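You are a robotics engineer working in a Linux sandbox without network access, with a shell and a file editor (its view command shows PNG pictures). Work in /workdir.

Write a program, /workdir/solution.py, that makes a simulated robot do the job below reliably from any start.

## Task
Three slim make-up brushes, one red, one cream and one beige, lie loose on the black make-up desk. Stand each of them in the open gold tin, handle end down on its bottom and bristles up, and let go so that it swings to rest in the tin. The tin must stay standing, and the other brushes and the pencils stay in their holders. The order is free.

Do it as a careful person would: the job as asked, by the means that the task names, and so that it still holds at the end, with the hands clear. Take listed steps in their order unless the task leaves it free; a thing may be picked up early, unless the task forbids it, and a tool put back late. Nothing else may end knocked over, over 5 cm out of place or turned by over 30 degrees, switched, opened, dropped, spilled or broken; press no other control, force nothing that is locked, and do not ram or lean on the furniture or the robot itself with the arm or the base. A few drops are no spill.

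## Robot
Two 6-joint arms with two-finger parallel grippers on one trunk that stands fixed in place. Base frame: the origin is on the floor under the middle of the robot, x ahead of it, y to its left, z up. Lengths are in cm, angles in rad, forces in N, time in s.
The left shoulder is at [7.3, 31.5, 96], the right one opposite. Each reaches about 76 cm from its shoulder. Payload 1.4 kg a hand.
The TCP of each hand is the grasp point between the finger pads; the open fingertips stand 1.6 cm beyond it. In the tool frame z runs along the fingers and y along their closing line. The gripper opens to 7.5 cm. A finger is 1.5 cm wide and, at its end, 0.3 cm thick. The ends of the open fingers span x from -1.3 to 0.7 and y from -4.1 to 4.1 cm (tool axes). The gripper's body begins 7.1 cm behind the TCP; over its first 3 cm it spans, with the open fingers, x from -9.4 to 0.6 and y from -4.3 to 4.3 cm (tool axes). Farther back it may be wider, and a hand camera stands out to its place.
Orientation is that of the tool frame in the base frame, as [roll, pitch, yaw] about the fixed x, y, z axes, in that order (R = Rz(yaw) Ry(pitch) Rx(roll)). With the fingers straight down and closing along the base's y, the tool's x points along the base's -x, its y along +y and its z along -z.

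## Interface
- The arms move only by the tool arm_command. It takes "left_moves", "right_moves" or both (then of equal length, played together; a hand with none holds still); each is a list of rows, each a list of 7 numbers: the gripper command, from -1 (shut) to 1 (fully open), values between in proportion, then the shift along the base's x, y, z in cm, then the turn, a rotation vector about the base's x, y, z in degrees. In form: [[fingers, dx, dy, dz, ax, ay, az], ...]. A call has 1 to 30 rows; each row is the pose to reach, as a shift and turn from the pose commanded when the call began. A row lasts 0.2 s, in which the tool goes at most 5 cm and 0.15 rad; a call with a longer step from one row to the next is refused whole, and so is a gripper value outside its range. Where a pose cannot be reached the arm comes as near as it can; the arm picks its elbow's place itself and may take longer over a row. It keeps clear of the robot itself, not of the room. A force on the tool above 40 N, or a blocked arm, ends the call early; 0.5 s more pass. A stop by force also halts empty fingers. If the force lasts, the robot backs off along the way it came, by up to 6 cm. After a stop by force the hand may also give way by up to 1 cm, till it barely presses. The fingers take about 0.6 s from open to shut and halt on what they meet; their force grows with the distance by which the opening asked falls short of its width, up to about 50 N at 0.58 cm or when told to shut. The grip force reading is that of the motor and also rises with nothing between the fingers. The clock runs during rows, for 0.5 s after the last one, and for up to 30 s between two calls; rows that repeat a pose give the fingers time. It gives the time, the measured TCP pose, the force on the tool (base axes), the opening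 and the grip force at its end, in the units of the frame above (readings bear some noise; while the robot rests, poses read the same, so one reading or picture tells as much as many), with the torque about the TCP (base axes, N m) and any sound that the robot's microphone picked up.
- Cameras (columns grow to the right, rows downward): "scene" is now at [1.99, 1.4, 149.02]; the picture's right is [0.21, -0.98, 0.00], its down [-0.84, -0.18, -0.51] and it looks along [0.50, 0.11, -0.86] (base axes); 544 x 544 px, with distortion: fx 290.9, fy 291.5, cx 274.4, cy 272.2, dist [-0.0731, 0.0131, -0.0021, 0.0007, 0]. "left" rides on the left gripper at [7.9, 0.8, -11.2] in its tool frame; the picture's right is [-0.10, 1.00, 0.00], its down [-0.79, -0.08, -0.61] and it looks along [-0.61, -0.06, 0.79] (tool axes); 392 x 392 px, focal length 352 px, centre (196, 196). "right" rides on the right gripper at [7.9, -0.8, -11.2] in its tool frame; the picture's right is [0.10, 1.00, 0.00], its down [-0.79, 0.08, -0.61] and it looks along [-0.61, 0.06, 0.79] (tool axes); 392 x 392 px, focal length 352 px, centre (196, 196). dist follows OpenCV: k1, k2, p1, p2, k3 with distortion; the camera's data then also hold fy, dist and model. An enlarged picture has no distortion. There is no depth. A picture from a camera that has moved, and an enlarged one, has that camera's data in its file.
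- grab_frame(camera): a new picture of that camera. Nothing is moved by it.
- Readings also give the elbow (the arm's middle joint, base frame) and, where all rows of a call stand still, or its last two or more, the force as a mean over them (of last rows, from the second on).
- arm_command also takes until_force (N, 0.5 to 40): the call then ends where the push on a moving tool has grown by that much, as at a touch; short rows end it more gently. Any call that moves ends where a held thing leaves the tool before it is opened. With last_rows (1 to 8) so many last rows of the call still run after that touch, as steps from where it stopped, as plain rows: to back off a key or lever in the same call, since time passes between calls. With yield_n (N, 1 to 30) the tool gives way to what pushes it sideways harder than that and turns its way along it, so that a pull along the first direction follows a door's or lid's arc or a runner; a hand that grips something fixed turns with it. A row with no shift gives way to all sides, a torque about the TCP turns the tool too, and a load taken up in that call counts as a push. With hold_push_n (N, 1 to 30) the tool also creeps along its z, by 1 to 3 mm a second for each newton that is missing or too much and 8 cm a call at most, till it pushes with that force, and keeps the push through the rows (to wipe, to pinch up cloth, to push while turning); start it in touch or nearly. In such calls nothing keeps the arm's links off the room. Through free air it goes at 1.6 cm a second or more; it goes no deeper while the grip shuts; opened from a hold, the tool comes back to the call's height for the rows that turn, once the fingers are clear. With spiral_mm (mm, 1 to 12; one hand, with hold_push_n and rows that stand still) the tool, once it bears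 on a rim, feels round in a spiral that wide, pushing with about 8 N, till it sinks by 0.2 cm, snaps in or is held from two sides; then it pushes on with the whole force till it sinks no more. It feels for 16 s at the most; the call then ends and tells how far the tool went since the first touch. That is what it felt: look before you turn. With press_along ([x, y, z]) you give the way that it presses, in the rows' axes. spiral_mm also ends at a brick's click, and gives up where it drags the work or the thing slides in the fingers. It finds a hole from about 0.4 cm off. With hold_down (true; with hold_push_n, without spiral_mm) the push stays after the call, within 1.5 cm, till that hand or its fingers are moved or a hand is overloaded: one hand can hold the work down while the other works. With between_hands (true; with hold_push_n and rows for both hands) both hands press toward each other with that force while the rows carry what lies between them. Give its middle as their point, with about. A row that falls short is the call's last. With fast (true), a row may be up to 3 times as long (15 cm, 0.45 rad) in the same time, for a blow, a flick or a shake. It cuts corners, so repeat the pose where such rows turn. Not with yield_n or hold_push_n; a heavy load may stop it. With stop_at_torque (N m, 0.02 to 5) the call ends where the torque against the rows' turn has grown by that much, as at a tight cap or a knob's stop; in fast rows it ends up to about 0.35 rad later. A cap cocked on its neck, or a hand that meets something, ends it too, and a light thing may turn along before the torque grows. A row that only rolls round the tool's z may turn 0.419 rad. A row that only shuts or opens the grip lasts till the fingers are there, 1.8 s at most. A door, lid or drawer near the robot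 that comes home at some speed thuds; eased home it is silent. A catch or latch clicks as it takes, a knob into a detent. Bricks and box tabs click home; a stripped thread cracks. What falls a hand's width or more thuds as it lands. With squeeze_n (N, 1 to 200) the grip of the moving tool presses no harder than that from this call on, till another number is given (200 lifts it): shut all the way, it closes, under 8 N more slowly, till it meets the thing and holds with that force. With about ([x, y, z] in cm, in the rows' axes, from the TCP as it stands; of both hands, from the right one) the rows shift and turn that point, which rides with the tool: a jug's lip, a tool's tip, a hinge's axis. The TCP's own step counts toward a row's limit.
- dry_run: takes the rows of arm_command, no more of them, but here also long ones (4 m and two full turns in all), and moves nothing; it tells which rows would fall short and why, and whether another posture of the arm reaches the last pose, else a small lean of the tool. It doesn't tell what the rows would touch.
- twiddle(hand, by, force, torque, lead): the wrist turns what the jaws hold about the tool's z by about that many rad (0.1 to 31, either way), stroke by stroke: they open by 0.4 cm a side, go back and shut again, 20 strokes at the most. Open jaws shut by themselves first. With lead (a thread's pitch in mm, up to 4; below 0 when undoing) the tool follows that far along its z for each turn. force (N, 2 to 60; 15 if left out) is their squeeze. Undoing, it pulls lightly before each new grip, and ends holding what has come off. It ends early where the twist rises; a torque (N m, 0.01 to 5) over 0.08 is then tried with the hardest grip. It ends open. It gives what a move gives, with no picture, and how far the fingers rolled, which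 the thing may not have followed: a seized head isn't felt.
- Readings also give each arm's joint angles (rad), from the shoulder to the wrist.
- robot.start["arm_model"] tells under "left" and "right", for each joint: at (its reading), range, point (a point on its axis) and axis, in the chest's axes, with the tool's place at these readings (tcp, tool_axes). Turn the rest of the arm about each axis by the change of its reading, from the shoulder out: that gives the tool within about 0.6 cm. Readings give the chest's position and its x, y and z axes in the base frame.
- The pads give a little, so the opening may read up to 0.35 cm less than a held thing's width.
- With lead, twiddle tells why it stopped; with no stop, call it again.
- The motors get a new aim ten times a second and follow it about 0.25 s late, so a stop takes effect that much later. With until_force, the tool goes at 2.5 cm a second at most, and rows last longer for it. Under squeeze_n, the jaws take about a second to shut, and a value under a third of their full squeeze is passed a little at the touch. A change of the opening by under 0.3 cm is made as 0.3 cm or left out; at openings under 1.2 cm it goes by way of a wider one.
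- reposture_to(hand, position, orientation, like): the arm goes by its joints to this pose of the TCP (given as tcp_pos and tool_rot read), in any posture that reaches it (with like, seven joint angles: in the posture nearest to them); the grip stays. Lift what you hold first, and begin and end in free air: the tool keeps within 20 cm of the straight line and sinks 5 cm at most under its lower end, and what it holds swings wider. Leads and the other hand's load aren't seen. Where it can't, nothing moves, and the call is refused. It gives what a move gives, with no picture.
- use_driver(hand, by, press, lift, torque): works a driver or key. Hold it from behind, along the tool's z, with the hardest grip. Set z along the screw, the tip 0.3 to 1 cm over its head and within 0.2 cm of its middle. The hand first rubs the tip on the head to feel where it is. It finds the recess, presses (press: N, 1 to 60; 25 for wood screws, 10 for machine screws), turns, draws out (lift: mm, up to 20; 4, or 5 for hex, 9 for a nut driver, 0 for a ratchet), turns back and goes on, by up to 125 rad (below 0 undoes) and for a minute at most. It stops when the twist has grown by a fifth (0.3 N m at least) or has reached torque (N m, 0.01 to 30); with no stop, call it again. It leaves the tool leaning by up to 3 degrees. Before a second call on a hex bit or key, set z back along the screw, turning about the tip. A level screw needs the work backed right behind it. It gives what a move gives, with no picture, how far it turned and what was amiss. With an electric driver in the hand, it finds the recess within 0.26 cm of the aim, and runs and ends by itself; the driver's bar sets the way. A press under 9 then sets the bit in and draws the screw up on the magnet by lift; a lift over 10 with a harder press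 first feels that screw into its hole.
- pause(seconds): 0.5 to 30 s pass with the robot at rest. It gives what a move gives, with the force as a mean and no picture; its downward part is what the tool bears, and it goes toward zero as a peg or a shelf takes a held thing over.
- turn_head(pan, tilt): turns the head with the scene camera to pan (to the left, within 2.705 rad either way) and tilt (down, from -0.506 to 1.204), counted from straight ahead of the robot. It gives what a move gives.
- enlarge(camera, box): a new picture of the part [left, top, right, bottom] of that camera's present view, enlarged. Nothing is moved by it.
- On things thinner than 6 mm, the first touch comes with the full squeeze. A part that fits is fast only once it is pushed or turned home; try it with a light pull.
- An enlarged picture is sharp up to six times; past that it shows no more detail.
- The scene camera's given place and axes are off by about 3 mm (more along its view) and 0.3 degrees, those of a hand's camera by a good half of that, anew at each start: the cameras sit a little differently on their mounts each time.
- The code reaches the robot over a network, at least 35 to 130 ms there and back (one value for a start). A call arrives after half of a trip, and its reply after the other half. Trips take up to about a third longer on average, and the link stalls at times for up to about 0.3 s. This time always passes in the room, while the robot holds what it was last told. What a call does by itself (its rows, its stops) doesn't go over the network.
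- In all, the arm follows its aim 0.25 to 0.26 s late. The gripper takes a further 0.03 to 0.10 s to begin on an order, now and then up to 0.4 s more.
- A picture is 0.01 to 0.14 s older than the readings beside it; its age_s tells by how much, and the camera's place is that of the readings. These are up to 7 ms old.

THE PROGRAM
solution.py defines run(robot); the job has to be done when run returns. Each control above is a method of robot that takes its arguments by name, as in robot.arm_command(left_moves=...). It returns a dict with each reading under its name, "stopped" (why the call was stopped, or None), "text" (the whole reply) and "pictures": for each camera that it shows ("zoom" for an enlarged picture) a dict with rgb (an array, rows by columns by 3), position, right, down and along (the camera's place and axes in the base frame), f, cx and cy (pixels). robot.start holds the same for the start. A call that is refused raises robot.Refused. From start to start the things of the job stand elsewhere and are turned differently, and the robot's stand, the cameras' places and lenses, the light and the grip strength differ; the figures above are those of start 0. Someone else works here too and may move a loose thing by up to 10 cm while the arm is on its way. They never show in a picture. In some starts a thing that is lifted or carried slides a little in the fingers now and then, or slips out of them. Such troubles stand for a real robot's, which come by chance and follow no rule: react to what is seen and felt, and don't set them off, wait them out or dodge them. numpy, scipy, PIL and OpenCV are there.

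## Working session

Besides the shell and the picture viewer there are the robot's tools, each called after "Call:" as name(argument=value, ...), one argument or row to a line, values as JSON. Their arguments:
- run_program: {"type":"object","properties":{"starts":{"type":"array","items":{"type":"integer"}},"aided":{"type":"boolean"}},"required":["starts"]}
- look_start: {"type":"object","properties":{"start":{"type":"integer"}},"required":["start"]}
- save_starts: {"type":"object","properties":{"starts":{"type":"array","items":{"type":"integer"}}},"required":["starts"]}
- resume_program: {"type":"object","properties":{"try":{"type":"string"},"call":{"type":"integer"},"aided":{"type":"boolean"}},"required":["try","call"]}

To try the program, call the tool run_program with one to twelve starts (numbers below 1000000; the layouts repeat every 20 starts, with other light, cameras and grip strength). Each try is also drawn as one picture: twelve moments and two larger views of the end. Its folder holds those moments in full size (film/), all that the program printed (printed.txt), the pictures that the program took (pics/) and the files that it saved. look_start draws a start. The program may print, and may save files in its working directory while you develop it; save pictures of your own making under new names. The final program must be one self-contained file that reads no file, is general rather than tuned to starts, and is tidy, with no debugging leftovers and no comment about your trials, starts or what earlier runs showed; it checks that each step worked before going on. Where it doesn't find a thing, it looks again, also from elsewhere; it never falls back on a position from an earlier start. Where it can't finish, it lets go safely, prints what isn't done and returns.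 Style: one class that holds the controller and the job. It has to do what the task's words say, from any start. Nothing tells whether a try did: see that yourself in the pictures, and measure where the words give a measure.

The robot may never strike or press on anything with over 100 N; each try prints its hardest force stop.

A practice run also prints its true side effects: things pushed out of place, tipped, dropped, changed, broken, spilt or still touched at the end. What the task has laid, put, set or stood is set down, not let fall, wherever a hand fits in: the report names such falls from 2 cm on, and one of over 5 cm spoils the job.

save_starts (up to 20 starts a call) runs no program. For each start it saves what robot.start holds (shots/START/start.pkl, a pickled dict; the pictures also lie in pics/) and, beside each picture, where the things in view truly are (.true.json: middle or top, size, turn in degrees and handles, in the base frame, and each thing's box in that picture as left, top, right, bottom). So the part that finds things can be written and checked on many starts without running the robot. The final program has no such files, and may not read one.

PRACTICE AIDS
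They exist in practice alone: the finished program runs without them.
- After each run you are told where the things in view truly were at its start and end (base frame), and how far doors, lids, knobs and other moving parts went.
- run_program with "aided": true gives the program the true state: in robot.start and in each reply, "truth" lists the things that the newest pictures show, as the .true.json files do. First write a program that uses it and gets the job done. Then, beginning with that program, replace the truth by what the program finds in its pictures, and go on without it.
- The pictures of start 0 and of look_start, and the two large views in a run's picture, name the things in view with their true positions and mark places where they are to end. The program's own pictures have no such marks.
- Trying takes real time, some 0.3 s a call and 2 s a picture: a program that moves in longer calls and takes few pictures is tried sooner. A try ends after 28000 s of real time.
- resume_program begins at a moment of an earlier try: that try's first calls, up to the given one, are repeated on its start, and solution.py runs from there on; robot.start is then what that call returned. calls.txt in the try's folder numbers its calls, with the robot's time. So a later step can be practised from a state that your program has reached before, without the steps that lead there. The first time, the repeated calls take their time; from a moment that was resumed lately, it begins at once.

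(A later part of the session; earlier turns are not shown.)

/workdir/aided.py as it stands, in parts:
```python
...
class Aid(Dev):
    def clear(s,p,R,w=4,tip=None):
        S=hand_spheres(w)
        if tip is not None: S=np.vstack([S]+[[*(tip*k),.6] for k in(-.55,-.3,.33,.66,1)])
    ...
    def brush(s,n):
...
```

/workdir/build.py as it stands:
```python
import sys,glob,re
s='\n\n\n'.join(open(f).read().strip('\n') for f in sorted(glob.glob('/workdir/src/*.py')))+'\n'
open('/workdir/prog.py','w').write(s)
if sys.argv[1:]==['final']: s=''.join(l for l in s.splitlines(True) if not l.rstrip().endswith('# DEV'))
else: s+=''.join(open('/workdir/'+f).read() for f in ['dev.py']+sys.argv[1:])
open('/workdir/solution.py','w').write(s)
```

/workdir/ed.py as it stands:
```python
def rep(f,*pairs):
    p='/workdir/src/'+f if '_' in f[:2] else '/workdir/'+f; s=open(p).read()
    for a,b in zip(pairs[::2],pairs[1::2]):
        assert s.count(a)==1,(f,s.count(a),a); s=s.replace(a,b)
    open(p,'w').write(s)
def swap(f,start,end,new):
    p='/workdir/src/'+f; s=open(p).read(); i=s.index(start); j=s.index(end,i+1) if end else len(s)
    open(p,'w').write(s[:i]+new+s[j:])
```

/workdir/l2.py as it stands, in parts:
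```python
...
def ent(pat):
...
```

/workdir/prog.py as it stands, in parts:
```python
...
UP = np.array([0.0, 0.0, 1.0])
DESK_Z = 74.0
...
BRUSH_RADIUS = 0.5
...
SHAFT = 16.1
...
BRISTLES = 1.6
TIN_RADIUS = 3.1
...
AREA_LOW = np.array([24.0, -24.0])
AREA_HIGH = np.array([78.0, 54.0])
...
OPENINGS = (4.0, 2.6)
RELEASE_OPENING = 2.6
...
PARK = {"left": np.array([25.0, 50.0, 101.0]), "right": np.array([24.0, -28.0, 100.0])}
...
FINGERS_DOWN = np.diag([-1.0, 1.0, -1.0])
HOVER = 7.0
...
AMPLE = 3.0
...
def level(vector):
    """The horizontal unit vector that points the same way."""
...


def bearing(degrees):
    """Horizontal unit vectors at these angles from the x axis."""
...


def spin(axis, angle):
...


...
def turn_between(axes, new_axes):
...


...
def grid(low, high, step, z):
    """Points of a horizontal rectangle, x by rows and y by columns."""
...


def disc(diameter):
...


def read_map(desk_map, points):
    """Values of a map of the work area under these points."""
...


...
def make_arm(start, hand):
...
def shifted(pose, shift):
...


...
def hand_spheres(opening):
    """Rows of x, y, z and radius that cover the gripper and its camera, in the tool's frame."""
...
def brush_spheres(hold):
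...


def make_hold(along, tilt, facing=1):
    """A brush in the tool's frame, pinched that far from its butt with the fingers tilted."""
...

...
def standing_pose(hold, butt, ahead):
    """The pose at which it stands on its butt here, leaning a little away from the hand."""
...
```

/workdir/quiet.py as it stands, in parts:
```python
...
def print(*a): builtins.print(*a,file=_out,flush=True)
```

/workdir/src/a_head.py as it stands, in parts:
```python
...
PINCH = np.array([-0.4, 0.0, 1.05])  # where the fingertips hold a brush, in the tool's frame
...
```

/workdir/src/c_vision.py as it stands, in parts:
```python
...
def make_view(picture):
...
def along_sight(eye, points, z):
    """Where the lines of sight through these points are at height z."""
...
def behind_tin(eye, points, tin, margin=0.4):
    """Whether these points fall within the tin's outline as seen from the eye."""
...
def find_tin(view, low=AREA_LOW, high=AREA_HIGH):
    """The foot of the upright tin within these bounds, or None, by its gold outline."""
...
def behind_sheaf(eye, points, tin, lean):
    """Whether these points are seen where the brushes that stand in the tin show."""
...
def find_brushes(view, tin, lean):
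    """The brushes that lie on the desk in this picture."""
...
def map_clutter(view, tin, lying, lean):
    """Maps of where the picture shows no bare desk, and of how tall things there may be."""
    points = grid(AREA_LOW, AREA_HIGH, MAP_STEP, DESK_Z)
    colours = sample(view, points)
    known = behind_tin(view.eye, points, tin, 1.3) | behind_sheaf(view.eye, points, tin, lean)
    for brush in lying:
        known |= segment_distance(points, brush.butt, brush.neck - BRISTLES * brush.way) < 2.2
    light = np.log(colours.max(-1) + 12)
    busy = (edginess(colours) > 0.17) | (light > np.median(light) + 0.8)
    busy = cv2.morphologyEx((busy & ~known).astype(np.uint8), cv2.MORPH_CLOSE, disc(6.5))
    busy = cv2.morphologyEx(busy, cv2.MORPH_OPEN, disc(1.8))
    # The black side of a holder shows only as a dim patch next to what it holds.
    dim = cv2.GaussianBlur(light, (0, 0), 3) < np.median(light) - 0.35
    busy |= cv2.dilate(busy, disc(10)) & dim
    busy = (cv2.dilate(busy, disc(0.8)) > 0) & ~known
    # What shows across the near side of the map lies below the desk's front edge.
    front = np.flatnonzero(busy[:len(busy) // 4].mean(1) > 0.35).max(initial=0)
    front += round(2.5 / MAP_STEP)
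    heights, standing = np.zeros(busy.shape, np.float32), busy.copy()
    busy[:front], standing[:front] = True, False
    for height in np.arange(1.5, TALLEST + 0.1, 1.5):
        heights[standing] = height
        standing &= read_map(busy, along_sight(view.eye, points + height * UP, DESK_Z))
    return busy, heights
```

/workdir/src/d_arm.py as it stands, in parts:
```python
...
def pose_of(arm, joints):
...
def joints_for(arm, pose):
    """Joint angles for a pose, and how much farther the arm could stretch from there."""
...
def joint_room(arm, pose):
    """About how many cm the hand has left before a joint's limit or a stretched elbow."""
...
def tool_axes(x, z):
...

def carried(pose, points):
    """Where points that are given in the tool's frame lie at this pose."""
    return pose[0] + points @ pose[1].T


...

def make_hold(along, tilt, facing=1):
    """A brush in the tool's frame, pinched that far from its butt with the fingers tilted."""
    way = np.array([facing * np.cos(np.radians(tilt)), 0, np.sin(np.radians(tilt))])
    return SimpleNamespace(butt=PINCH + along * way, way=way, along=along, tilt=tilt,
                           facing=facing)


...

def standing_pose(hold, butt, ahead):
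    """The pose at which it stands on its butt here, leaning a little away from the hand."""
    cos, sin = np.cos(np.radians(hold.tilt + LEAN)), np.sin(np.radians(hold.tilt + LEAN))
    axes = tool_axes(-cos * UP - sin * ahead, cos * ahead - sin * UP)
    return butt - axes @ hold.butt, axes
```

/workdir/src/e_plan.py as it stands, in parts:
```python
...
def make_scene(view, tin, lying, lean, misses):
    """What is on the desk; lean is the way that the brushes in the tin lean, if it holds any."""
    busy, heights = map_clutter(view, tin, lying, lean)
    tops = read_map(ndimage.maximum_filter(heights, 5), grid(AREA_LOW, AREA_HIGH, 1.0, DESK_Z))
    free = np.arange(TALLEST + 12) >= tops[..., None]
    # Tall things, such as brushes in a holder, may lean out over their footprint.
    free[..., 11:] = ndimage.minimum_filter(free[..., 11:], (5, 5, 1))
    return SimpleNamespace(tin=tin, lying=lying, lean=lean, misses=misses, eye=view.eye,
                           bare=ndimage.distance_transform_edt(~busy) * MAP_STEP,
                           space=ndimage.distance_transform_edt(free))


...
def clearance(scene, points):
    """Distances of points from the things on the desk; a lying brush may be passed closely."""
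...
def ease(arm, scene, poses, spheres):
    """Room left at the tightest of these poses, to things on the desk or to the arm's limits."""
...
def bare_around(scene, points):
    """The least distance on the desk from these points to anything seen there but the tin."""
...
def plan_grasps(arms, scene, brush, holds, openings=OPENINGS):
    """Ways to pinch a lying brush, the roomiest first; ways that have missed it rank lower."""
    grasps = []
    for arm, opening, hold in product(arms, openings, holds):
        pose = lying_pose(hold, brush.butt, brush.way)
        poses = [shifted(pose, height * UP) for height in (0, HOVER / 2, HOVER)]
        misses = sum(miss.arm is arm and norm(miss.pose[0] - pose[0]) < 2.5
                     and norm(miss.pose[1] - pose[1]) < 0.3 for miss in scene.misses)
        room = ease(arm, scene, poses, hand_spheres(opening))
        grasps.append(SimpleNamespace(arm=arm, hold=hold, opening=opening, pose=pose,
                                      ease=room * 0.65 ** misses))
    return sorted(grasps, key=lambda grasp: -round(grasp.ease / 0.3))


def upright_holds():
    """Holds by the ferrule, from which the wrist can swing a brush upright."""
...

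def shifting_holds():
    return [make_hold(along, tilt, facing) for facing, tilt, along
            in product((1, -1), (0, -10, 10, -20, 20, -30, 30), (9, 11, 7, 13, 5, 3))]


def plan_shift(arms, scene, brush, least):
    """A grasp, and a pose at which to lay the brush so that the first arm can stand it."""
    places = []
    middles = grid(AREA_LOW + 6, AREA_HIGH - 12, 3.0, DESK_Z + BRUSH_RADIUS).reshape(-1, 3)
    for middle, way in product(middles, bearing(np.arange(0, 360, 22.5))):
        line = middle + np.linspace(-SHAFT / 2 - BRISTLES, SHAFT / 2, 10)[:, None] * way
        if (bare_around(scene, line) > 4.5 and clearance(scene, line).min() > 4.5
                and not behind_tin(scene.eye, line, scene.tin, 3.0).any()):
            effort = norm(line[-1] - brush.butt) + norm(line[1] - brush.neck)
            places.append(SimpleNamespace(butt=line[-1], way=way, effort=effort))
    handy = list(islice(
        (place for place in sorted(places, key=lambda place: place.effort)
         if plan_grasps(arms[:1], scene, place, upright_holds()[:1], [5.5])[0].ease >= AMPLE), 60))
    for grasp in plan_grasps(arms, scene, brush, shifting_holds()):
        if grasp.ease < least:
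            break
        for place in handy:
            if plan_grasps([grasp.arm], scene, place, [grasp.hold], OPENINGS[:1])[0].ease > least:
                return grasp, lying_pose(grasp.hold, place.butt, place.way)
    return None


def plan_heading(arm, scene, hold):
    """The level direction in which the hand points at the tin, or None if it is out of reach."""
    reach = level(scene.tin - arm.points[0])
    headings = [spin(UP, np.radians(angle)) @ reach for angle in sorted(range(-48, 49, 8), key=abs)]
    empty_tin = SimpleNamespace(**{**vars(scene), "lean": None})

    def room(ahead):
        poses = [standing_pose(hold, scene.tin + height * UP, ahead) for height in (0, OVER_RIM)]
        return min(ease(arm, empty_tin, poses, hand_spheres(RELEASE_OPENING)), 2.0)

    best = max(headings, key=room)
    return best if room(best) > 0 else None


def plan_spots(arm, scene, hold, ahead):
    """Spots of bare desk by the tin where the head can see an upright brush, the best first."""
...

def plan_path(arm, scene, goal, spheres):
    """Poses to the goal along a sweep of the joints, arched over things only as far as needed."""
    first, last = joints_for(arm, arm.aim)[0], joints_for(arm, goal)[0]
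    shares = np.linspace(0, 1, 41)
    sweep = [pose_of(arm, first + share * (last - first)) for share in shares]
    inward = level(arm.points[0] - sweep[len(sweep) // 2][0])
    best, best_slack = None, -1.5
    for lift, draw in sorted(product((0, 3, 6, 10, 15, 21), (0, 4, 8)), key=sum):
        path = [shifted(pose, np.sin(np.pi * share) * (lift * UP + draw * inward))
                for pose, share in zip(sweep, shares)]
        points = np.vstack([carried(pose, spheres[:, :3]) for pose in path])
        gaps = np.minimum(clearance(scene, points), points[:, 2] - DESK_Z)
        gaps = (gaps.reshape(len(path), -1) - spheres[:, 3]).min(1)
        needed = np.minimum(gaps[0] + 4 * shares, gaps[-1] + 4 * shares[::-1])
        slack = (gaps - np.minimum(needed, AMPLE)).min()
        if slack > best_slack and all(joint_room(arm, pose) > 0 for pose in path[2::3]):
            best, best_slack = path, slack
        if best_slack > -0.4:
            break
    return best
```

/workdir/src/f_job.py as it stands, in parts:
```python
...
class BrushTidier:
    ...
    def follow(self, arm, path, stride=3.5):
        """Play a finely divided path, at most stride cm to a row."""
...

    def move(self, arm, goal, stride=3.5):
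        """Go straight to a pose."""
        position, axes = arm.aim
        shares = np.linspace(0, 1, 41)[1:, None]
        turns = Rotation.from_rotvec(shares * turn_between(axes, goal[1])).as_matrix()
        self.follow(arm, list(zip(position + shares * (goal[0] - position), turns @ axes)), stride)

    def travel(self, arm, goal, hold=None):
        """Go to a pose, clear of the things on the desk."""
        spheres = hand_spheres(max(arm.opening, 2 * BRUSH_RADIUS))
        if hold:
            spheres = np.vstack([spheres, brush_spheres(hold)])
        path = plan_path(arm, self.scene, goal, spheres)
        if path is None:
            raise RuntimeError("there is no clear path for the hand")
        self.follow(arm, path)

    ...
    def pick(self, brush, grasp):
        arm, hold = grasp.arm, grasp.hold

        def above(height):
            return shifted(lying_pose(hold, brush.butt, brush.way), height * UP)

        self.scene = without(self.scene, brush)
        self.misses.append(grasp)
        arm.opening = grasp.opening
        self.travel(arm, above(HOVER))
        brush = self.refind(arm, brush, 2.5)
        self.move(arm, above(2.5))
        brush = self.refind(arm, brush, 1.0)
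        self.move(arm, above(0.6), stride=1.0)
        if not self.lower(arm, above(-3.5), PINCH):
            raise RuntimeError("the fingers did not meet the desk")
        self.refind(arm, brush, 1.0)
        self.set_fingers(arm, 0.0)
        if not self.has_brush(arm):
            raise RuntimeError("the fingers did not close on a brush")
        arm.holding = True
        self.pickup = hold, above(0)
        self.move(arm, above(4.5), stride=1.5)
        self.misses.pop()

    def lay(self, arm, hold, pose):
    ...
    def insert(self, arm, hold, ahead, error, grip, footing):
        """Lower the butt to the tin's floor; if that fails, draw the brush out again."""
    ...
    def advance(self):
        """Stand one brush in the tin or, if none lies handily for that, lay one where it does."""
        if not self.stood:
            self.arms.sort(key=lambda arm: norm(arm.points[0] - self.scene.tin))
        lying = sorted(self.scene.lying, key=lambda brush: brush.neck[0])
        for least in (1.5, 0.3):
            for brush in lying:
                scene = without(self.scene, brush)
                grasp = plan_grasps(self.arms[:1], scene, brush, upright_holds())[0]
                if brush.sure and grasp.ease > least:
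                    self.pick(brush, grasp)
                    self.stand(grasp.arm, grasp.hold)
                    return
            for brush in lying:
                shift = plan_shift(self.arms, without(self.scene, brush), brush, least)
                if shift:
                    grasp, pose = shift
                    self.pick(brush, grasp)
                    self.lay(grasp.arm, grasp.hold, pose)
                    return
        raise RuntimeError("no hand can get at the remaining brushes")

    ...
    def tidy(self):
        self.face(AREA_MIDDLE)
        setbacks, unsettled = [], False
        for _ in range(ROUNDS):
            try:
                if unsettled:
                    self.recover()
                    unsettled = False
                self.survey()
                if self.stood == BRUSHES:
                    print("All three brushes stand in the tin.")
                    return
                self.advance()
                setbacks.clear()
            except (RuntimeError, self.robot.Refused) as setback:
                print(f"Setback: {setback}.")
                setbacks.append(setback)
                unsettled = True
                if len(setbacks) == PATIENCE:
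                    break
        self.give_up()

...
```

View /workdir/my/m.png

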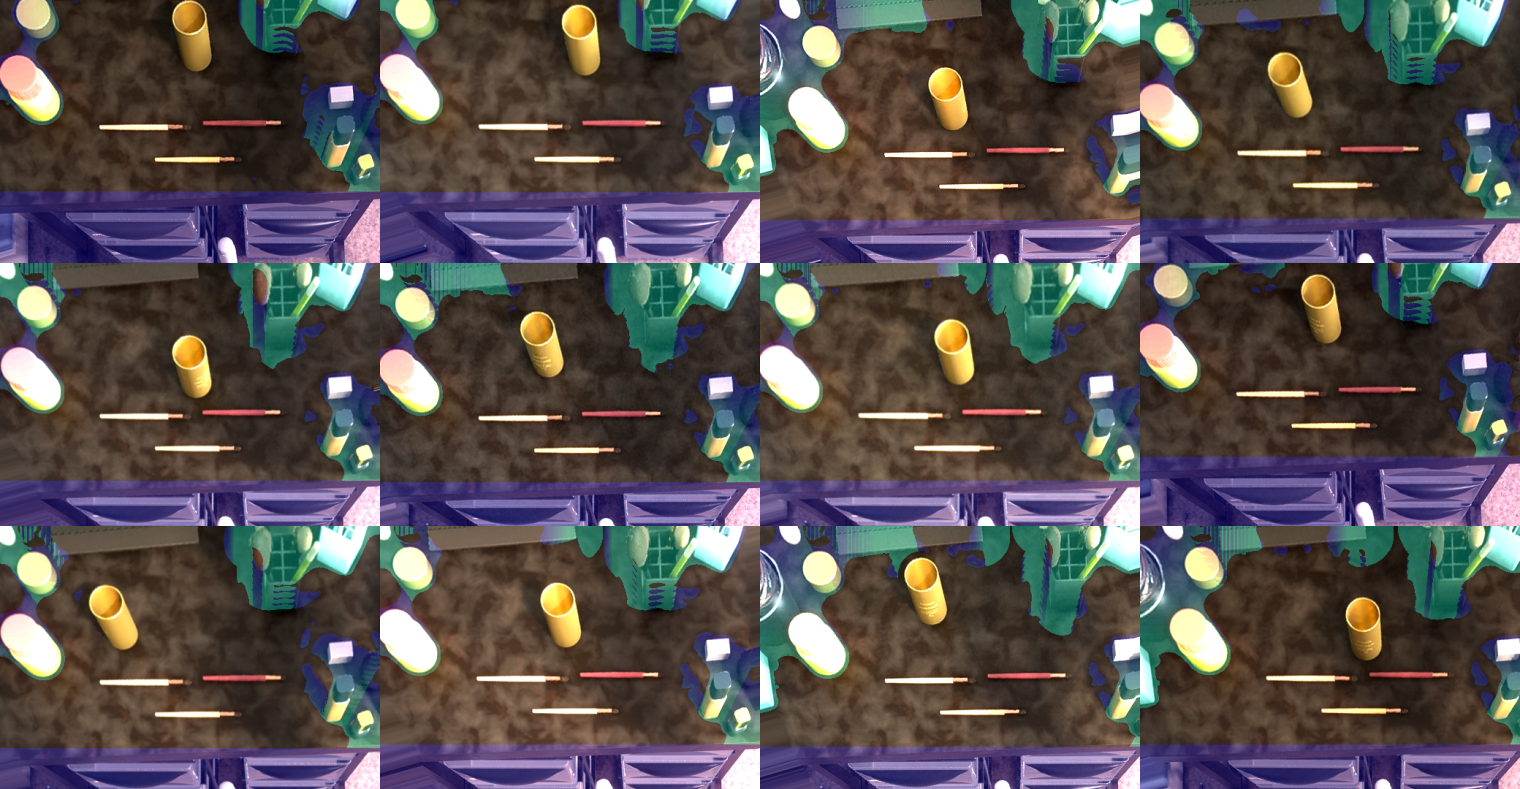

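```bash
cd /workdir && python - <<'E'
from ed import *
rep('c_vision.py',"as a dim patch next to what it holds.","as a dim patch below what it holds.",
"    busy |= cv2.dilate(busy, disc(10)) & dim\n",
'''    dim &= norm(points - tin, axis=-1) > 2 * TIN_RADIUS
    above = [read_map(busy, along_sight(view.eye, points + z * UP, DESK_Z)) for z in (1, 3, 5)]
    busy |= np.any(above, 0) & dim
''')
rep('e_plan.py',"(5, 5, 1))\n","(7, 5, 1))\n    free[norm(cells - tin, axis=-1) < TIN_RADIUS + 2.5] = True\n",
"    tops = read_map(ndimage.maximum_filter(heights, 5), grid(AREA_LOW, AREA_HIGH, 1.0, DESK_Z))\n",
"    cells = grid(AREA_LOW, AREA_HIGH, 1.0, DESK_Z)\n    tops = read_map(ndimage.maximum_filter(heights, 5), cells)\n",
"key=lambda grasp: -round(grasp.ease / 0.3))","key=lambda grasp: -round(min(grasp.ease, 2.4) / 0.3))",
"return best if room(best) > 0 else None","return best if room(best) > -0.5 else None")
swap('e_plan.py','def shifting_holds','def plan_heading','''def shifting_holds():
    """Holds for moving a brush about the desk, the middle and upright ones first."""
    holds = [make_hold(*choice)
             for choice in product((4, 6, 8, 10, 12.5), range(-30, 31, 10), (1, -1))]
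    return sorted(holds, key=lambda hold: abs(hold.along - 8) + abs(hold.tilt) / 6 - hold.facing)


def handy_places(arm, scene, brush):
    """Bare places, the nearest first, from which this arm could stand the brush with ease."""
    places = []
    middles = grid(AREA_LOW + 6, AREA_HIGH - 12, 2.5, DESK_Z + BRUSH_RADIUS).reshape(-1, 3)
    middles = middles[read_map(scene.bare, middles) > 4]
    for middle, way in product(middles, bearing(np.arange(0, 360, 22.5))):
        line = middle + np.linspace(-SHAFT / 2 - BRISTLES, SHAFT / 2, 10)[:, None] * way
        if (bare_around(scene, line) > 4 and clearance(scene, line).min() > 3
                and not behind_tin(scene.eye, line, scene.tin, 3.0).any()
                and not behind_sheaf(scene.eye, line, scene.tin, scene.lean).any()):
            effort = norm(line[-1] - brush.butt) + norm(line[1] - brush.neck)
            places.append(SimpleNamespace(butt=line[-1], way=way, effort=effort))
    for place in sorted(places, key=lambda place: place.effort):
        if place.effort > 6 and plan_grasps([arm], scene, place, upright_holds()[:1],
                                            OPENINGS[:1])[0].ease >= AMPLE:
            yield place


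def plan_shift(arms, scene, brush, least):
    """A grasp, and a pose at which to lay the brush so that the first arm can stand it."""
    places = list(islice(handy_places(arms[0], scene, brush), 120))
    for grasp in plan_grasps(arms, scene, brush, shifting_holds()):
        if grasp.ease < least:
            break
        for place in places:
            laying = plan_grasps([grasp.arm], scene, place, [grasp.hold], [RELEASE_OPENING])[0]
            if laying.ease > least + 0.5:
                return grasp, laying.pose
    return None


''')
rep('f_job.py',"for least in (1.5, 0.3):","for least in (1.6, 0.9, 0.2):")
E
python build.py; python /tmp/p.py '008*' | cut -c1-200 | sed 's/ sp \[[^]]*\]//g'; cat > /tmp/s.py <<'E'
import sys,time; sys.path.insert(0,'.')
from l2 import *
from prog import *
import collections
np.set_printoptions(precision=1); rng=np.random.default_rng(0)
st=pickle.load(open('shots/0/start.pkl','rb')); arms=[make_arm(st,h) for h in('left','right')]; done=set(); C=collections.Counter(); TM=[]
for e in ent('00[78]*'):
    if e['tag']!='survey' or e['run'] in done: continue
    done.add(e['run']); v=make_view(e['pic']); tin=find_tin(v); B=find_brushes(v,tin,None); sc0=make_scene(v,tin,B,None,[])
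    for k in range(18):
        b=B[k%3]; 
        while 1:
            m=(b.butt+b.neck)/2+bearing(rng.uniform(0,360))*rng.uniform(4,10); w=spin(UP,rng.normal()*(.15 if k<9 else 3))@b.way
            nb=SimpleNamespace(butt=m+8*w,neck=m-8*w,way=w); line=np.linspace(nb.butt,nb.neck-1.5*w,12); sc=SimpleNamespace(**{**vars(sc0),'lying':[],'lean':level(tin-arms[0].points[0])})
            if clearance(sc,line).min()>.8 and bare_around(sc,line)>.5: break
        t=time.time(); res='none'
        for least in(1.6,.9,.2):
            g=plan_grasps(arms[:1],sc,nb,upright_holds())[0]; goal=None
            if g.ease>least: res='direct%.1f'%least; a=plan_heading(g.arm,sc,g.hold); goal=standing_pose(g.hold,plan_spots(g.arm,sc,g.hold,a)[0]+6*UP,a); break
            r=plan_shift(arms,sc,nb,least)
            if r: g=r[0]; goal=shifted(r[1],4.5*UP); res='shift%.1f'%least+g.arm.hand; break
        TM.append(time.time()-t)
        if goal:
            g.arm.aim=PARK[g.arm.hand],FINGERS_DOWN; p1=plan_path(g.arm,sc,shifted(g.pose,HOVER*UP),hand_spheres(g.opening))
            g.arm.aim=shifted(g.pose,4.5*UP); p2=plan_path(g.arm,sc,goal,np.vstack([hand_spheres(1),brush_spheres(g.hold)]))
            if not p1: res+=' nopath1'
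            if not p2: res+=' nopath2'
        C[(k<9,res)]+=1
        if 'no' in res: print(e['run'],k,res,tin[:2],nb.butt[:2],nb.neck[:2])
print(sorted(C.items()),max(TM))
E
python /tmp/s.py
```

```text
008_40 [66.4 13.6] | 2.3  | 2.4  | -0.6 l 8 -30 1 2.5 [50.6 21.9] [0.4 0.9] 
008_41 [65.6 11.8] | 2.3  | 2.4  | -0.5 l 8 -30 1 2.5 [50.6 21.9] [0.4 0.9] 
008_43 [54.2 14.2] | 2.5  | 1.4 l 8 0 -1 3.0 [48.1 26.9] [0.4 0.9] | -0.4 l 8 -20 1 2.7 [45.6 16.9] [0.4 0.9] 
008_44 [56.9 21.7] | 3.0  | 3.0  | -0.3 l 8 -10 1 3.0 [48.1 19.4] [0.4 0.9] 
008_46 [53.3 13.5] | 3.0  | -0.4 l 8 0 -1 3.0 [48.1 31.9] [0.4 0.9] | -0.6 l 8 -10 1 2.4 [45.6 19.4] [0.4 0.9] 
008_47 [57.6 19.3] | 3.0  | 3.0  | -0.4 l 8 -10 1 2.8 [48.1 19.4] [0.4 0.9] 
008_48 [56.1 13.1] | 3.0  | 2.3  | -0.4 l 8 -10 1 2.9 [48.1 19.4] [0.4 0.9] 
008_49 [64.5 15.6] | 2.5  | 2.5  | -0.7 l 8 -30 1 3.0 [50.6 21.9] [0.4 0.9] 
008_50 [55.7 28.7] | 3.0  | 3.0  | -0.3 l 8 -10 1 3.0 [50.7 15.2] [0.7 0.7] 
008_52 [56.1 15.7] | 3.0  | 2.3  | -0.3 l 8 -10 1 3.0 [48.1 19.4] [0.4 0.9] 
008_56 [60.7 18.6] | 2.4  | 3.0  | -0.0 l 8 -20 1 2.6 [50.7 10.2] [0.7 0.7] 
008_57 [53.5  7.4] | 2.3  | -0.4 l 8 0 -1 3.0 [48.1 26.9] [0.4 0.9] | -0.9 l 10 -20 1 1.7 [45.6 16.9] [0.4 0.9] 
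007_22 6 direct0.2 nopath1 [56.6 27.7] [52.  33.6] [52.9 17.6]
007_22 8 shift0.9left nopath1 [56.6 27.7] [55.4  6.2] [55.9 -9.8]
007_22 17 shift0.9right nopath1 [56.6 27.7] [ 37.4 -11.5] [53.1 -8.8]
007_25 5 none [53.7 18.3] [55.4 13.2] [56.  -2.8]
007_25 14 shift1.6left nopath2 [53.7 18.3] [58.1 12. ] [42.6  7.7]
007_33 11 none [61.7 11.9] [56.4  1.9] [42.7 -6.3]
008_40 1 none [66.4 13.6] [56.9  8.2] [53.6 -7.5]
008_40 4 none [66.4 13.6] [58.9 15.7] [56.4 -0.1]
008_40 13 none [66.4 13.6] [62.1  6.7] [49.9 -3.6]
008_41 0 none [65.6 11.8] [60.2 33.5] [59.4 17.6]
008_43 13 shift1.6left nopath1 [54.2 14.2] [53.2 29. ] [48.5 13.7]
008_43 16 shift1.6left nopath1 [54.2 14.2] [46.8 16.2] [46.8 32.2]
008_43 17 shift1.6left nopath1 [54.2 14.2] [41.6  7.9] [55.1 -0.7]
008_44 7 shift0.2left nopath1 [56.9 21.7] [56.  17.2] [54.2  1.3]
008_46 1 none [53.3 13.5] [48.2 16.6] [52.5  1.2]
008_46 10 none [53.3 13.5] [51.1 -0.3] [49.  15.6]
008_48 1 shift1.6left nopath1 [56.1 13.1] [55.3 33.6] [53.8 17.7]
008_48 14 none [56.1 13.1] [53.4  0.6] [ 41.5 -10.2]
008_50 12 direct1.6 nopath2 [55.7 28.7] [52.7 37.7] [44.2 24.2]
008_52 12 none [56.1 15.7] [45.9 19.5] [61.8 21.7]
008_56 7 shift0.9left nopath1 [60.7 18.6] [53.6 31.5] [54.6 15.6]
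008_56 17 none [60.7 18.6] [ 49.8 -10.2] [61.5  0.8]
008_57 2 shift1.6left nopath1 [53.5  7.4] [45.5  1.1] [ 48.2 -14.7]
008_57 8 none [53.5  7.4] [52.9  2.3] [ 49.5 -13.3]
008_57 9 shift1.6left nopath1 [53.5  7.4] [46.9 17.9] [57.4 30. ]
008_57 11 none [53.5  7.4] [47.   5.2] [61.3 -1.8]
008_57 12 shift1.6left nopath1 [53.5  7.4] [61.6 26.5] [48.1 18. ]
008_57 13 shift1.6left nopath2 [53.5  7.4] [53.3  2.5] [37.4  1.7]
008_57 17 shift0.9left nopath1 [53.5  7.4] [ 54.7 -15.4] [47.6 -1. ]
[((False, 'direct1.6'), 35), ((False, 'direct1.6 nopath2'), 1), ((False, 'none'), 7), ((False, 'shift0.2left'), 1), ((False, 'shift0.9left'), 2), ((False, 'shift0.9left nopath1'), 1), ((False, 'shift0.9right nopath1'), 1), ((False, 'shift1.6left'), 80), ((False, 'shift1.6left nopath1'), 5), ((False, 'shift1.6left nopath2'), 2), ((True, 'direct0.2 nopath1'), 1), ((True, 'direct1.6'), 65), ((True, 'none'), 6), ((True, 'shift0.2left'), 2), ((True, 'shift0.2left nopath1'), 1), ((True, 'shift0.9left'), 3), ((True, 'shift0.9left nopath1'), 2), ((True, 'shift1.6left'), 53), ((True, 'shift1.6left nopath1'), 2)] 2.5065338611602783
```

```bash
cd /workdir && python - <<'E'
from ed import *
swap('d_arm.py','def make_hold','def standing_pose','''def make_hold(along, tilt, facing=1, roll=0):
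    """A brush in the tool's frame, pinched that far from its butt.

    The fingers tilt toward the butt, which lies on the camera's side of the hand (facing 1) or
    on the other; on the desk, the hand is rolled about the brush. Angles are in degrees.
    """
    way = np.array([facing * np.cos(np.radians(tilt)), 0, np.sin(np.radians(tilt))])
    return SimpleNamespace(butt=PINCH + along * way, way=way, along=along, tilt=tilt,
                           facing=facing, roll=roll)


def lying_pose(hold, butt, way):
    """The pose at which the held brush lies on the desk with its butt here."""
    cos, sin = np.cos(np.radians(hold.tilt)), np.sin(np.radians(hold.tilt))
    up = spin(way, np.radians(hold.roll)) @ UP
    axes = tool_axes(hold.facing * (cos * way + sin * up), sin * way - cos * up)
    return butt - axes @ hold.butt, axes


''')
rep('e_plan.py',"        room = ease(arm, scene, poses, hand_spheres(opening))\n","        room = ease(arm, scene, poses, hand_spheres(opening)) * (0.5 if hold.roll else 1)\n")
swap('e_plan.py','def shifting_holds','def plan_heading','''def shifting_holds():
    """Holds for moving a brush about the desk, the middle and upright ones first."""
    choices = product((4, 6, 8, 10, 12.5), range(-30, 31, 10), (1, -1), (0, -15, 15))
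    return sorted((make_hold(*choice) for choice in choices),
                  key=lambda hold: abs(hold.along - 8) + abs(hold.tilt) / 4 - hold.facing)


def bare_places(scene, brush):
    """Other places where the brush would lie free and in full view, the nearest first."""
    places = []
    middles = grid(AREA_LOW + 6, AREA_HIGH - 12, 2.5, DESK_Z + BRUSH_RADIUS).reshape(-1, 3)
    middles = middles[read_map(scene.bare, middles) > 4]
    for middle, way in product(middles, bearing(np.arange(0, 360, 22.5))):
        line = middle + np.linspace(-SHAFT / 2 - BRISTLES, SHAFT / 2, 10)[:, None] * way
        effort = norm(line[-1] - brush.butt) + norm(line[1] - brush.neck)
        if (effort > 6 and bare_around(scene, line) > 4 and clearance(scene, line).min() > 3
                and not behind_tin(scene.eye, line, scene.tin, 3.0).any()
                and not behind_sheaf(scene.eye, line, scene.tin, scene.lean).any()):
            places.append(SimpleNamespace(butt=line[-1], middle=middle, way=way, effort=effort))
    return sorted(places, key=lambda place: place.effort)


def plan_shift(arms, scene, brush, least):
    """A grasp, and a pose at which to lay the brush so that the first arm can stand it.

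    The other arm, if it reaches no such place, lays the brush nearer to the first one.
    """
    places, shoulder = bare_places(scene, brush), arms[0].points[0]
    handy = list(islice((place for place in places if plan_grasps(
        arms[:1], scene, place, upright_holds()[:1], OPENINGS[:1])[0].ease >= AMPLE), 120))
    nearer = sorted((place for place in places if norm(place.middle - shoulder)
                     < norm((brush.butt + brush.neck) / 2 - shoulder) - 5),
                    key=lambda place: norm(place.middle - shoulder) + 0.1 * place.effort)
    for grasp in plan_grasps(arms, scene, brush, shifting_holds())[:12]:
        if grasp.ease < least:
            break
        for place in handy if grasp.arm is arms[0] else handy + nearer:
            pose = lying_pose(grasp.hold, place.butt, place.way)
            poses = [pose, shifted(pose, HOVER * UP)]
            if ease(grasp.arm, scene, poses, hand_spheres(RELEASE_OPENING)) > 2:
                return grasp, pose
    return None


''')
swap('e_plan.py','def plan_path',None,'''def plan_path(arm, scene, goal, spheres):
    """Poses to the goal along a sweep of the joints, raised or drawn in as far as is needed."""
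    first, last = joints_for(arm, arm.aim)[0], joints_for(arm, goal)[0]
    shares = np.linspace(0, 1, 41)
    sweep = [pose_of(arm, first + share * (last - first)) for share in shares]
    inward = level(arm.points[0] - sweep[len(sweep) // 2][0])
    lowest = min(arm.aim[0][2], goal[0][2])
    best, best_slack = None, -np.inf
    for lift, draw in sorted(product((0, 3, 6, 9, 12, 15, 19), (0, 4, 8, 13)), key=sum):
        path = [shifted(pose, max(lowest + lift - pose[0][2], 0) * UP
                        + np.sin(np.pi * share) * draw * inward)
                for pose, share in zip(sweep, shares)]
        path = straight(sweep[0], path[0], 8) + path + straight(path[-1], sweep[-1], 8)
        points = np.array([carried(pose, spheres[:, :3]) for pose in path])
        gaps = clearance(scene, points.reshape(-1, 3)).reshape(len(path), -1)
        gaps = (np.minimum(gaps, points[..., 2] - DESK_Z - 1) - spheres[:, 3]).min(1)
        gone = np.append(0, norm(np.diff(points, axis=0), axis=-1).mean(1).cumsum())
        wanted = np.minimum(gaps[0] + 0.1 * gone, gaps[-1] + 0.1 * (gone[-1] - gone))
        slack = (gaps - np.minimum(wanted, AMPLE)).min()
        if (slack > best_slack and gaps.min() > min(gaps[0], gaps[-1], 0.5) - 0.4
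                and all(joint_room(arm, pose) > 0 for pose in path[8:-8:2])):
            best, best_slack = path, slack
        if best_slack > -0.4:
            break
    return best
''')
rep('d_arm.py','def carried(','''def straight(start, goal, count):
    """So many poses, evenly from one pose to another."""
    shares = np.linspace(0, 1, count)[:, None]
    turns = Rotation.from_rotvec(shares * turn_between(start[1], goal[1])).as_matrix()
    return list(zip(start[0] + shares * (goal[0] - start[0]), turns @ start[1]))


def carried(''')
swap('f_job.py','    def move(','    def travel','''    def move(self, arm, goal, stride=3.5):
        self.follow(arm, straight(arm.aim, goal, 41)[1:], stride)

''')
rep('f_job.py',"        self.misses.pop()\n","","                setbacks.clear()\n","                setbacks.clear()\n                self.misses.clear()\n")
E
python build.py; python /tmp/s.py
```

```text
007_25 5 none [53.7 18.3] [55.4 13.2] [56.  -2.8]
007_25 14 shift1.6left nopath2 [53.7 18.3] [58.1 12. ] [42.6  7.7]
007_33 4 direct1.6 nopath2 [61.7 11.9] [43.9 19.9] [42.7  3.9]
008_40 6 direct1.6 nopath2 [66.4 13.6] [40.  19.4] [41.6  3.5]
008_46 1 shift0.2right nopath1 [53.3 13.5] [48.2 16.6] [52.5  1.2]
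008_46 2 direct1.6 nopath2 [53.3 13.5] [34.8 17.2] [37.9  1.5]
008_46 16 shift1.6left nopath2 [53.3 13.5] [35.6  6.4] [51.5  8.9]
008_47 9 direct1.6 nopath2 [57.6 19.3] [39.9 29.2] [47.  14.9]
008_49 1 direct1.6 nopath2 [64.5 15.6] [50.7 40.5] [46.5 25.1]
008_49 3 direct1.6 nopath2 [64.5 15.6] [40.1 20. ] [42.1  4.1]
008_56 17 none [60.7 18.6] [ 49.8 -10.2] [61.5  0.8]
008_57 8 shift0.2left nopath2 [53.5  7.4] [52.9  2.3] [ 49.5 -13.3]
008_57 11 none [53.5  7.4] [47.   5.2] [61.3 -1.8]
008_57 13 shift1.6left nopath2 [53.5  7.4] [53.3  2.5] [37.4  1.7]
[((False, 'direct1.6'), 35), ((False, 'direct1.6 nopath2'), 1), ((False, 'none'), 2), ((False, 'shift0.2left'), 3), ((False, 'shift0.9left'), 7), ((False, 'shift1.6left'), 84), ((False, 'shift1.6left nopath2'), 3), ((True, 'direct1.6'), 60), ((True, 'direct1.6 nopath2'), 5), ((True, 'none'), 1), ((True, 'shift0.2left'), 1), ((True, 'shift0.2left nopath2'), 1), ((True, 'shift0.2right nopath1'), 1), ((True, 'shift0.9left'), 11), ((True, 'shift1.6left'), 55)] 2.6120851039886475
```

```bash
cd /workdir && sed -i "s/            if not p2: res+=' nopath2'/            if not p2:\n                res+=' nopath2'; S=np.vstack([hand_spheres(1),brush_spheres(g.hold)]); q0,q1=joints_for(g.arm,g.arm.aim)[0],joints_for(g.arm,goal)[0]; sw=[pose_of(g.arm,q0+(q1-q0)*u) for u in np.linspace(0,1,9)]; print('   ',q0,q1,goal[0],np.array([joint_room(g.arm,p) for p in sw]),np.array([(clearance(sc,carried(p,S[:,:3]))-S[:,3]).min() for p in sw]),np.array([joint_room(g.arm,shifted(sw[0],z*UP)) for z in(6,12,19)]))/" /tmp/s.py && python /tmp/s.py | grep -B1 nopath2 | cut -c1-260 | head -20
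```

```text
    [0.6 0.6 1.7 0.4 2.  0.8] [0.6 0.8 1.4 1.  2.1 1.8] [43.   9.6 79.7] [9.8 9.3 8.9 8.4 8.  7.6 6.  4.5 2.9] [ 2.8  2.4  0.7 -0.5 -0.5 -0.5 -0.5  1.3  3.1] [8.7 7.  4.4]
007_25 14 shift1.6left nopath2 [53.7 18.3] [58.1 12. ] [42.6  7.7]
    [ 0.7  1.1  1.   1.2  1.8 -0.9] [ 0.2  0.3  2.2 -0.4  1.4 -0.1] [54.  20.1 92.4] [ 2.7  3.8  5.   6.4  7.9  9.6 11.4 12.4 10.7] [5.1 4.3 3.2 4.  4.7 4.  3.4 4.8 7.5] [ 1.3 -1.7 -5.5]
007_33 4 direct1.6 nopath2 [61.7 11.9] [43.9 19.9] [42.7  3.9]
    [ 0.7  1.1  1.   1.3  1.8 -0.7] [ 0.   0.6  1.7 -0.3  1.4 -0.1] [64.  25.  91.5] [2.8 3.5 4.2 4.9 5.7 6.6 7.5 8.4 9.4] [5.6 7.7 9.5 8.3 4.8 2.7 1.1 3.2 6.9] [ 1.  -1.9 -6. ]
008_40 6 direct1.6 nopath2 [66.4 13.6] [40.  19.4] [41.6  3.5]
--
    [ 0.8  1.   1.1  1.3  1.7 -0.6] [ 0.1  0.2  2.3 -0.5  1.4 -0.1] [51.6 22.  91.5] [ 3.4  4.7  6.1  7.6  9.3 11.1 12.7 10.9  9.2] [ 3.8  5.8  5.8  2.5  0.1 -0.7 -0.5  0.6  4.1] [ 1.2 -1.5 -6.5]
008_46 2 direct1.6 nopath2 [53.3 13.5] [34.8 17.2] [37.9  1.5]
    [0.5 0.8 1.4 0.9 1.6 0.7] [0.4 0.7 1.7 0.8 1.6 1.6] [40.8 10.4 80. ] [6.4 6.7 7.  7.4 7.7 8.1 8.4 7.1 5.7] [ 1.  -0.5 -0.5 -0.5  0.7  1.7  2.1  2.9  4. ] [ 5.3  2.7 -1.1]
008_46 16 shift1.6left nopath2 [53.3 13.5] [35.6  6.4] [51.5  8.9]
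    [ 0.4  1.   1.1  1.3  1.8 -0.7] [-0.   0.3  2.1 -0.4  1.4 -0.1] [55.9 27.9 91.5] [ 3.1  4.2  5.3  6.6  8.1  9.6 11.3 12.7 11.1] [ 4.4  2.1 -0.5 -0.5 -0.5 -0.5 -0.5  1.8  3.8] [ 1.1 -1.7 -6.2]
008_47 9 direct1.6 nopath2 [57.6 19.3] [39.9 29.2] [47.  14.9]
    [ 0.3  0.7  1.7  0.7  2.  -1.5] [ 0.   0.4  1.9 -0.2  1.4 -0.1] [59.3 25.8 92.5] [ 6.2  8.3  9.5  9.8 10.  10.3 10.6 10.8 11.1] [2.3 2.8 3.6 4.4 5.5 7.3 7.2 6.9 7.2] [6.2 4.9 1.7]
008_49 1 direct1.6 nopath2 [64.5 15.6] [50.7 40.5] [46.5 25.1]
    [ 0.7  1.1  1.   1.3  1.8 -0.7] [ 0.   0.4  2.  -0.4  1.4 -0.1] [59.1 25.8 91.5] [ 2.8  3.7  4.7  5.8  7.   8.3  9.7 11.2 12.7] [5.3 7.5 9.6 7.7 4.6 3.2 1.9 3.8 7.3] [ 1. -2. -6.]
008_49 3 direct1.6 nopath2 [64.5 15.6] [40.1 20. ] [42.1  4.1]
--
    [0.6 1.1 1.1 0.6 1.3 2. ] [0.4 0.6 1.9 0.3 1.2 1.6] [40.5  5.5 80.1] [1.2 1.8 2.4 3.  3.6 4.2 4.8 5.4 6. ] [ 0.5 -0.5 -0.5 -0.5 -0.5  0.4  2.3  4.3  6.5] [ 1.2  1.2 -0.7]
008_57 8 shift0.2left nopath2 [53.5  7.4] [52.9  2.3] [ 49.5 -13.3]
```

```bash
cd /workdir && python - <<'E'
from ed import *
swap('e_plan.py','    inward = level(arm.points[0]','        path = straight(sweep[0]','''    heights = np.array([pose[0][2] for pose in sweep])
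    best, best_slack = None, -np.inf
    detours = product((0, 3, 6, 9, 12, 15, 19), (0, 4, 9, 15), (False, True))
    for lift, draw, square in sorted(detours, key=sum):
        if square:
            lifts = np.maximum(heights.min() + lift - heights, 0)
            offsets = np.outer(lifts, UP) + [-draw, 0, 0]
        else:
            offsets = np.outer(np.sin(np.pi * shares), [-draw, 0, lift])
        path = [shifted(pose, offset) for pose, offset in zip(sweep, offsets)]
''')
rep('e_plan.py',"straight(sweep[0], path[0], 8) + path + straight(path[-1], sweep[-1], 8)","straight(sweep[0], path[0], 12) + path + straight(path[-1], sweep[-1], 12)","path[8:-8:2]","path[12:-12:2]")
E
python build.py; python /tmp/s.py | grep -v '^   '
```

```text
007_25 5 none [53.7 18.3] [55.4 13.2] [56.  -2.8]
008_56 17 none [60.7 18.6] [ 49.8 -10.2] [61.5  0.8]
008_57 11 none [53.5  7.4] [47.   5.2] [61.3 -1.8]
[((False, 'direct1.6'), 36), ((False, 'none'), 2), ((False, 'shift0.2left'), 3), ((False, 'shift0.9left'), 7), ((False, 'shift1.6left'), 87), ((True, 'direct1.6'), 65), ((True, 'none'), 1), ((True, 'shift0.2left'), 2), ((True, 'shift0.2right'), 1), ((True, 'shift0.9left'), 11), ((True, 'shift1.6left'), 55)] 2.586099147796631
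```

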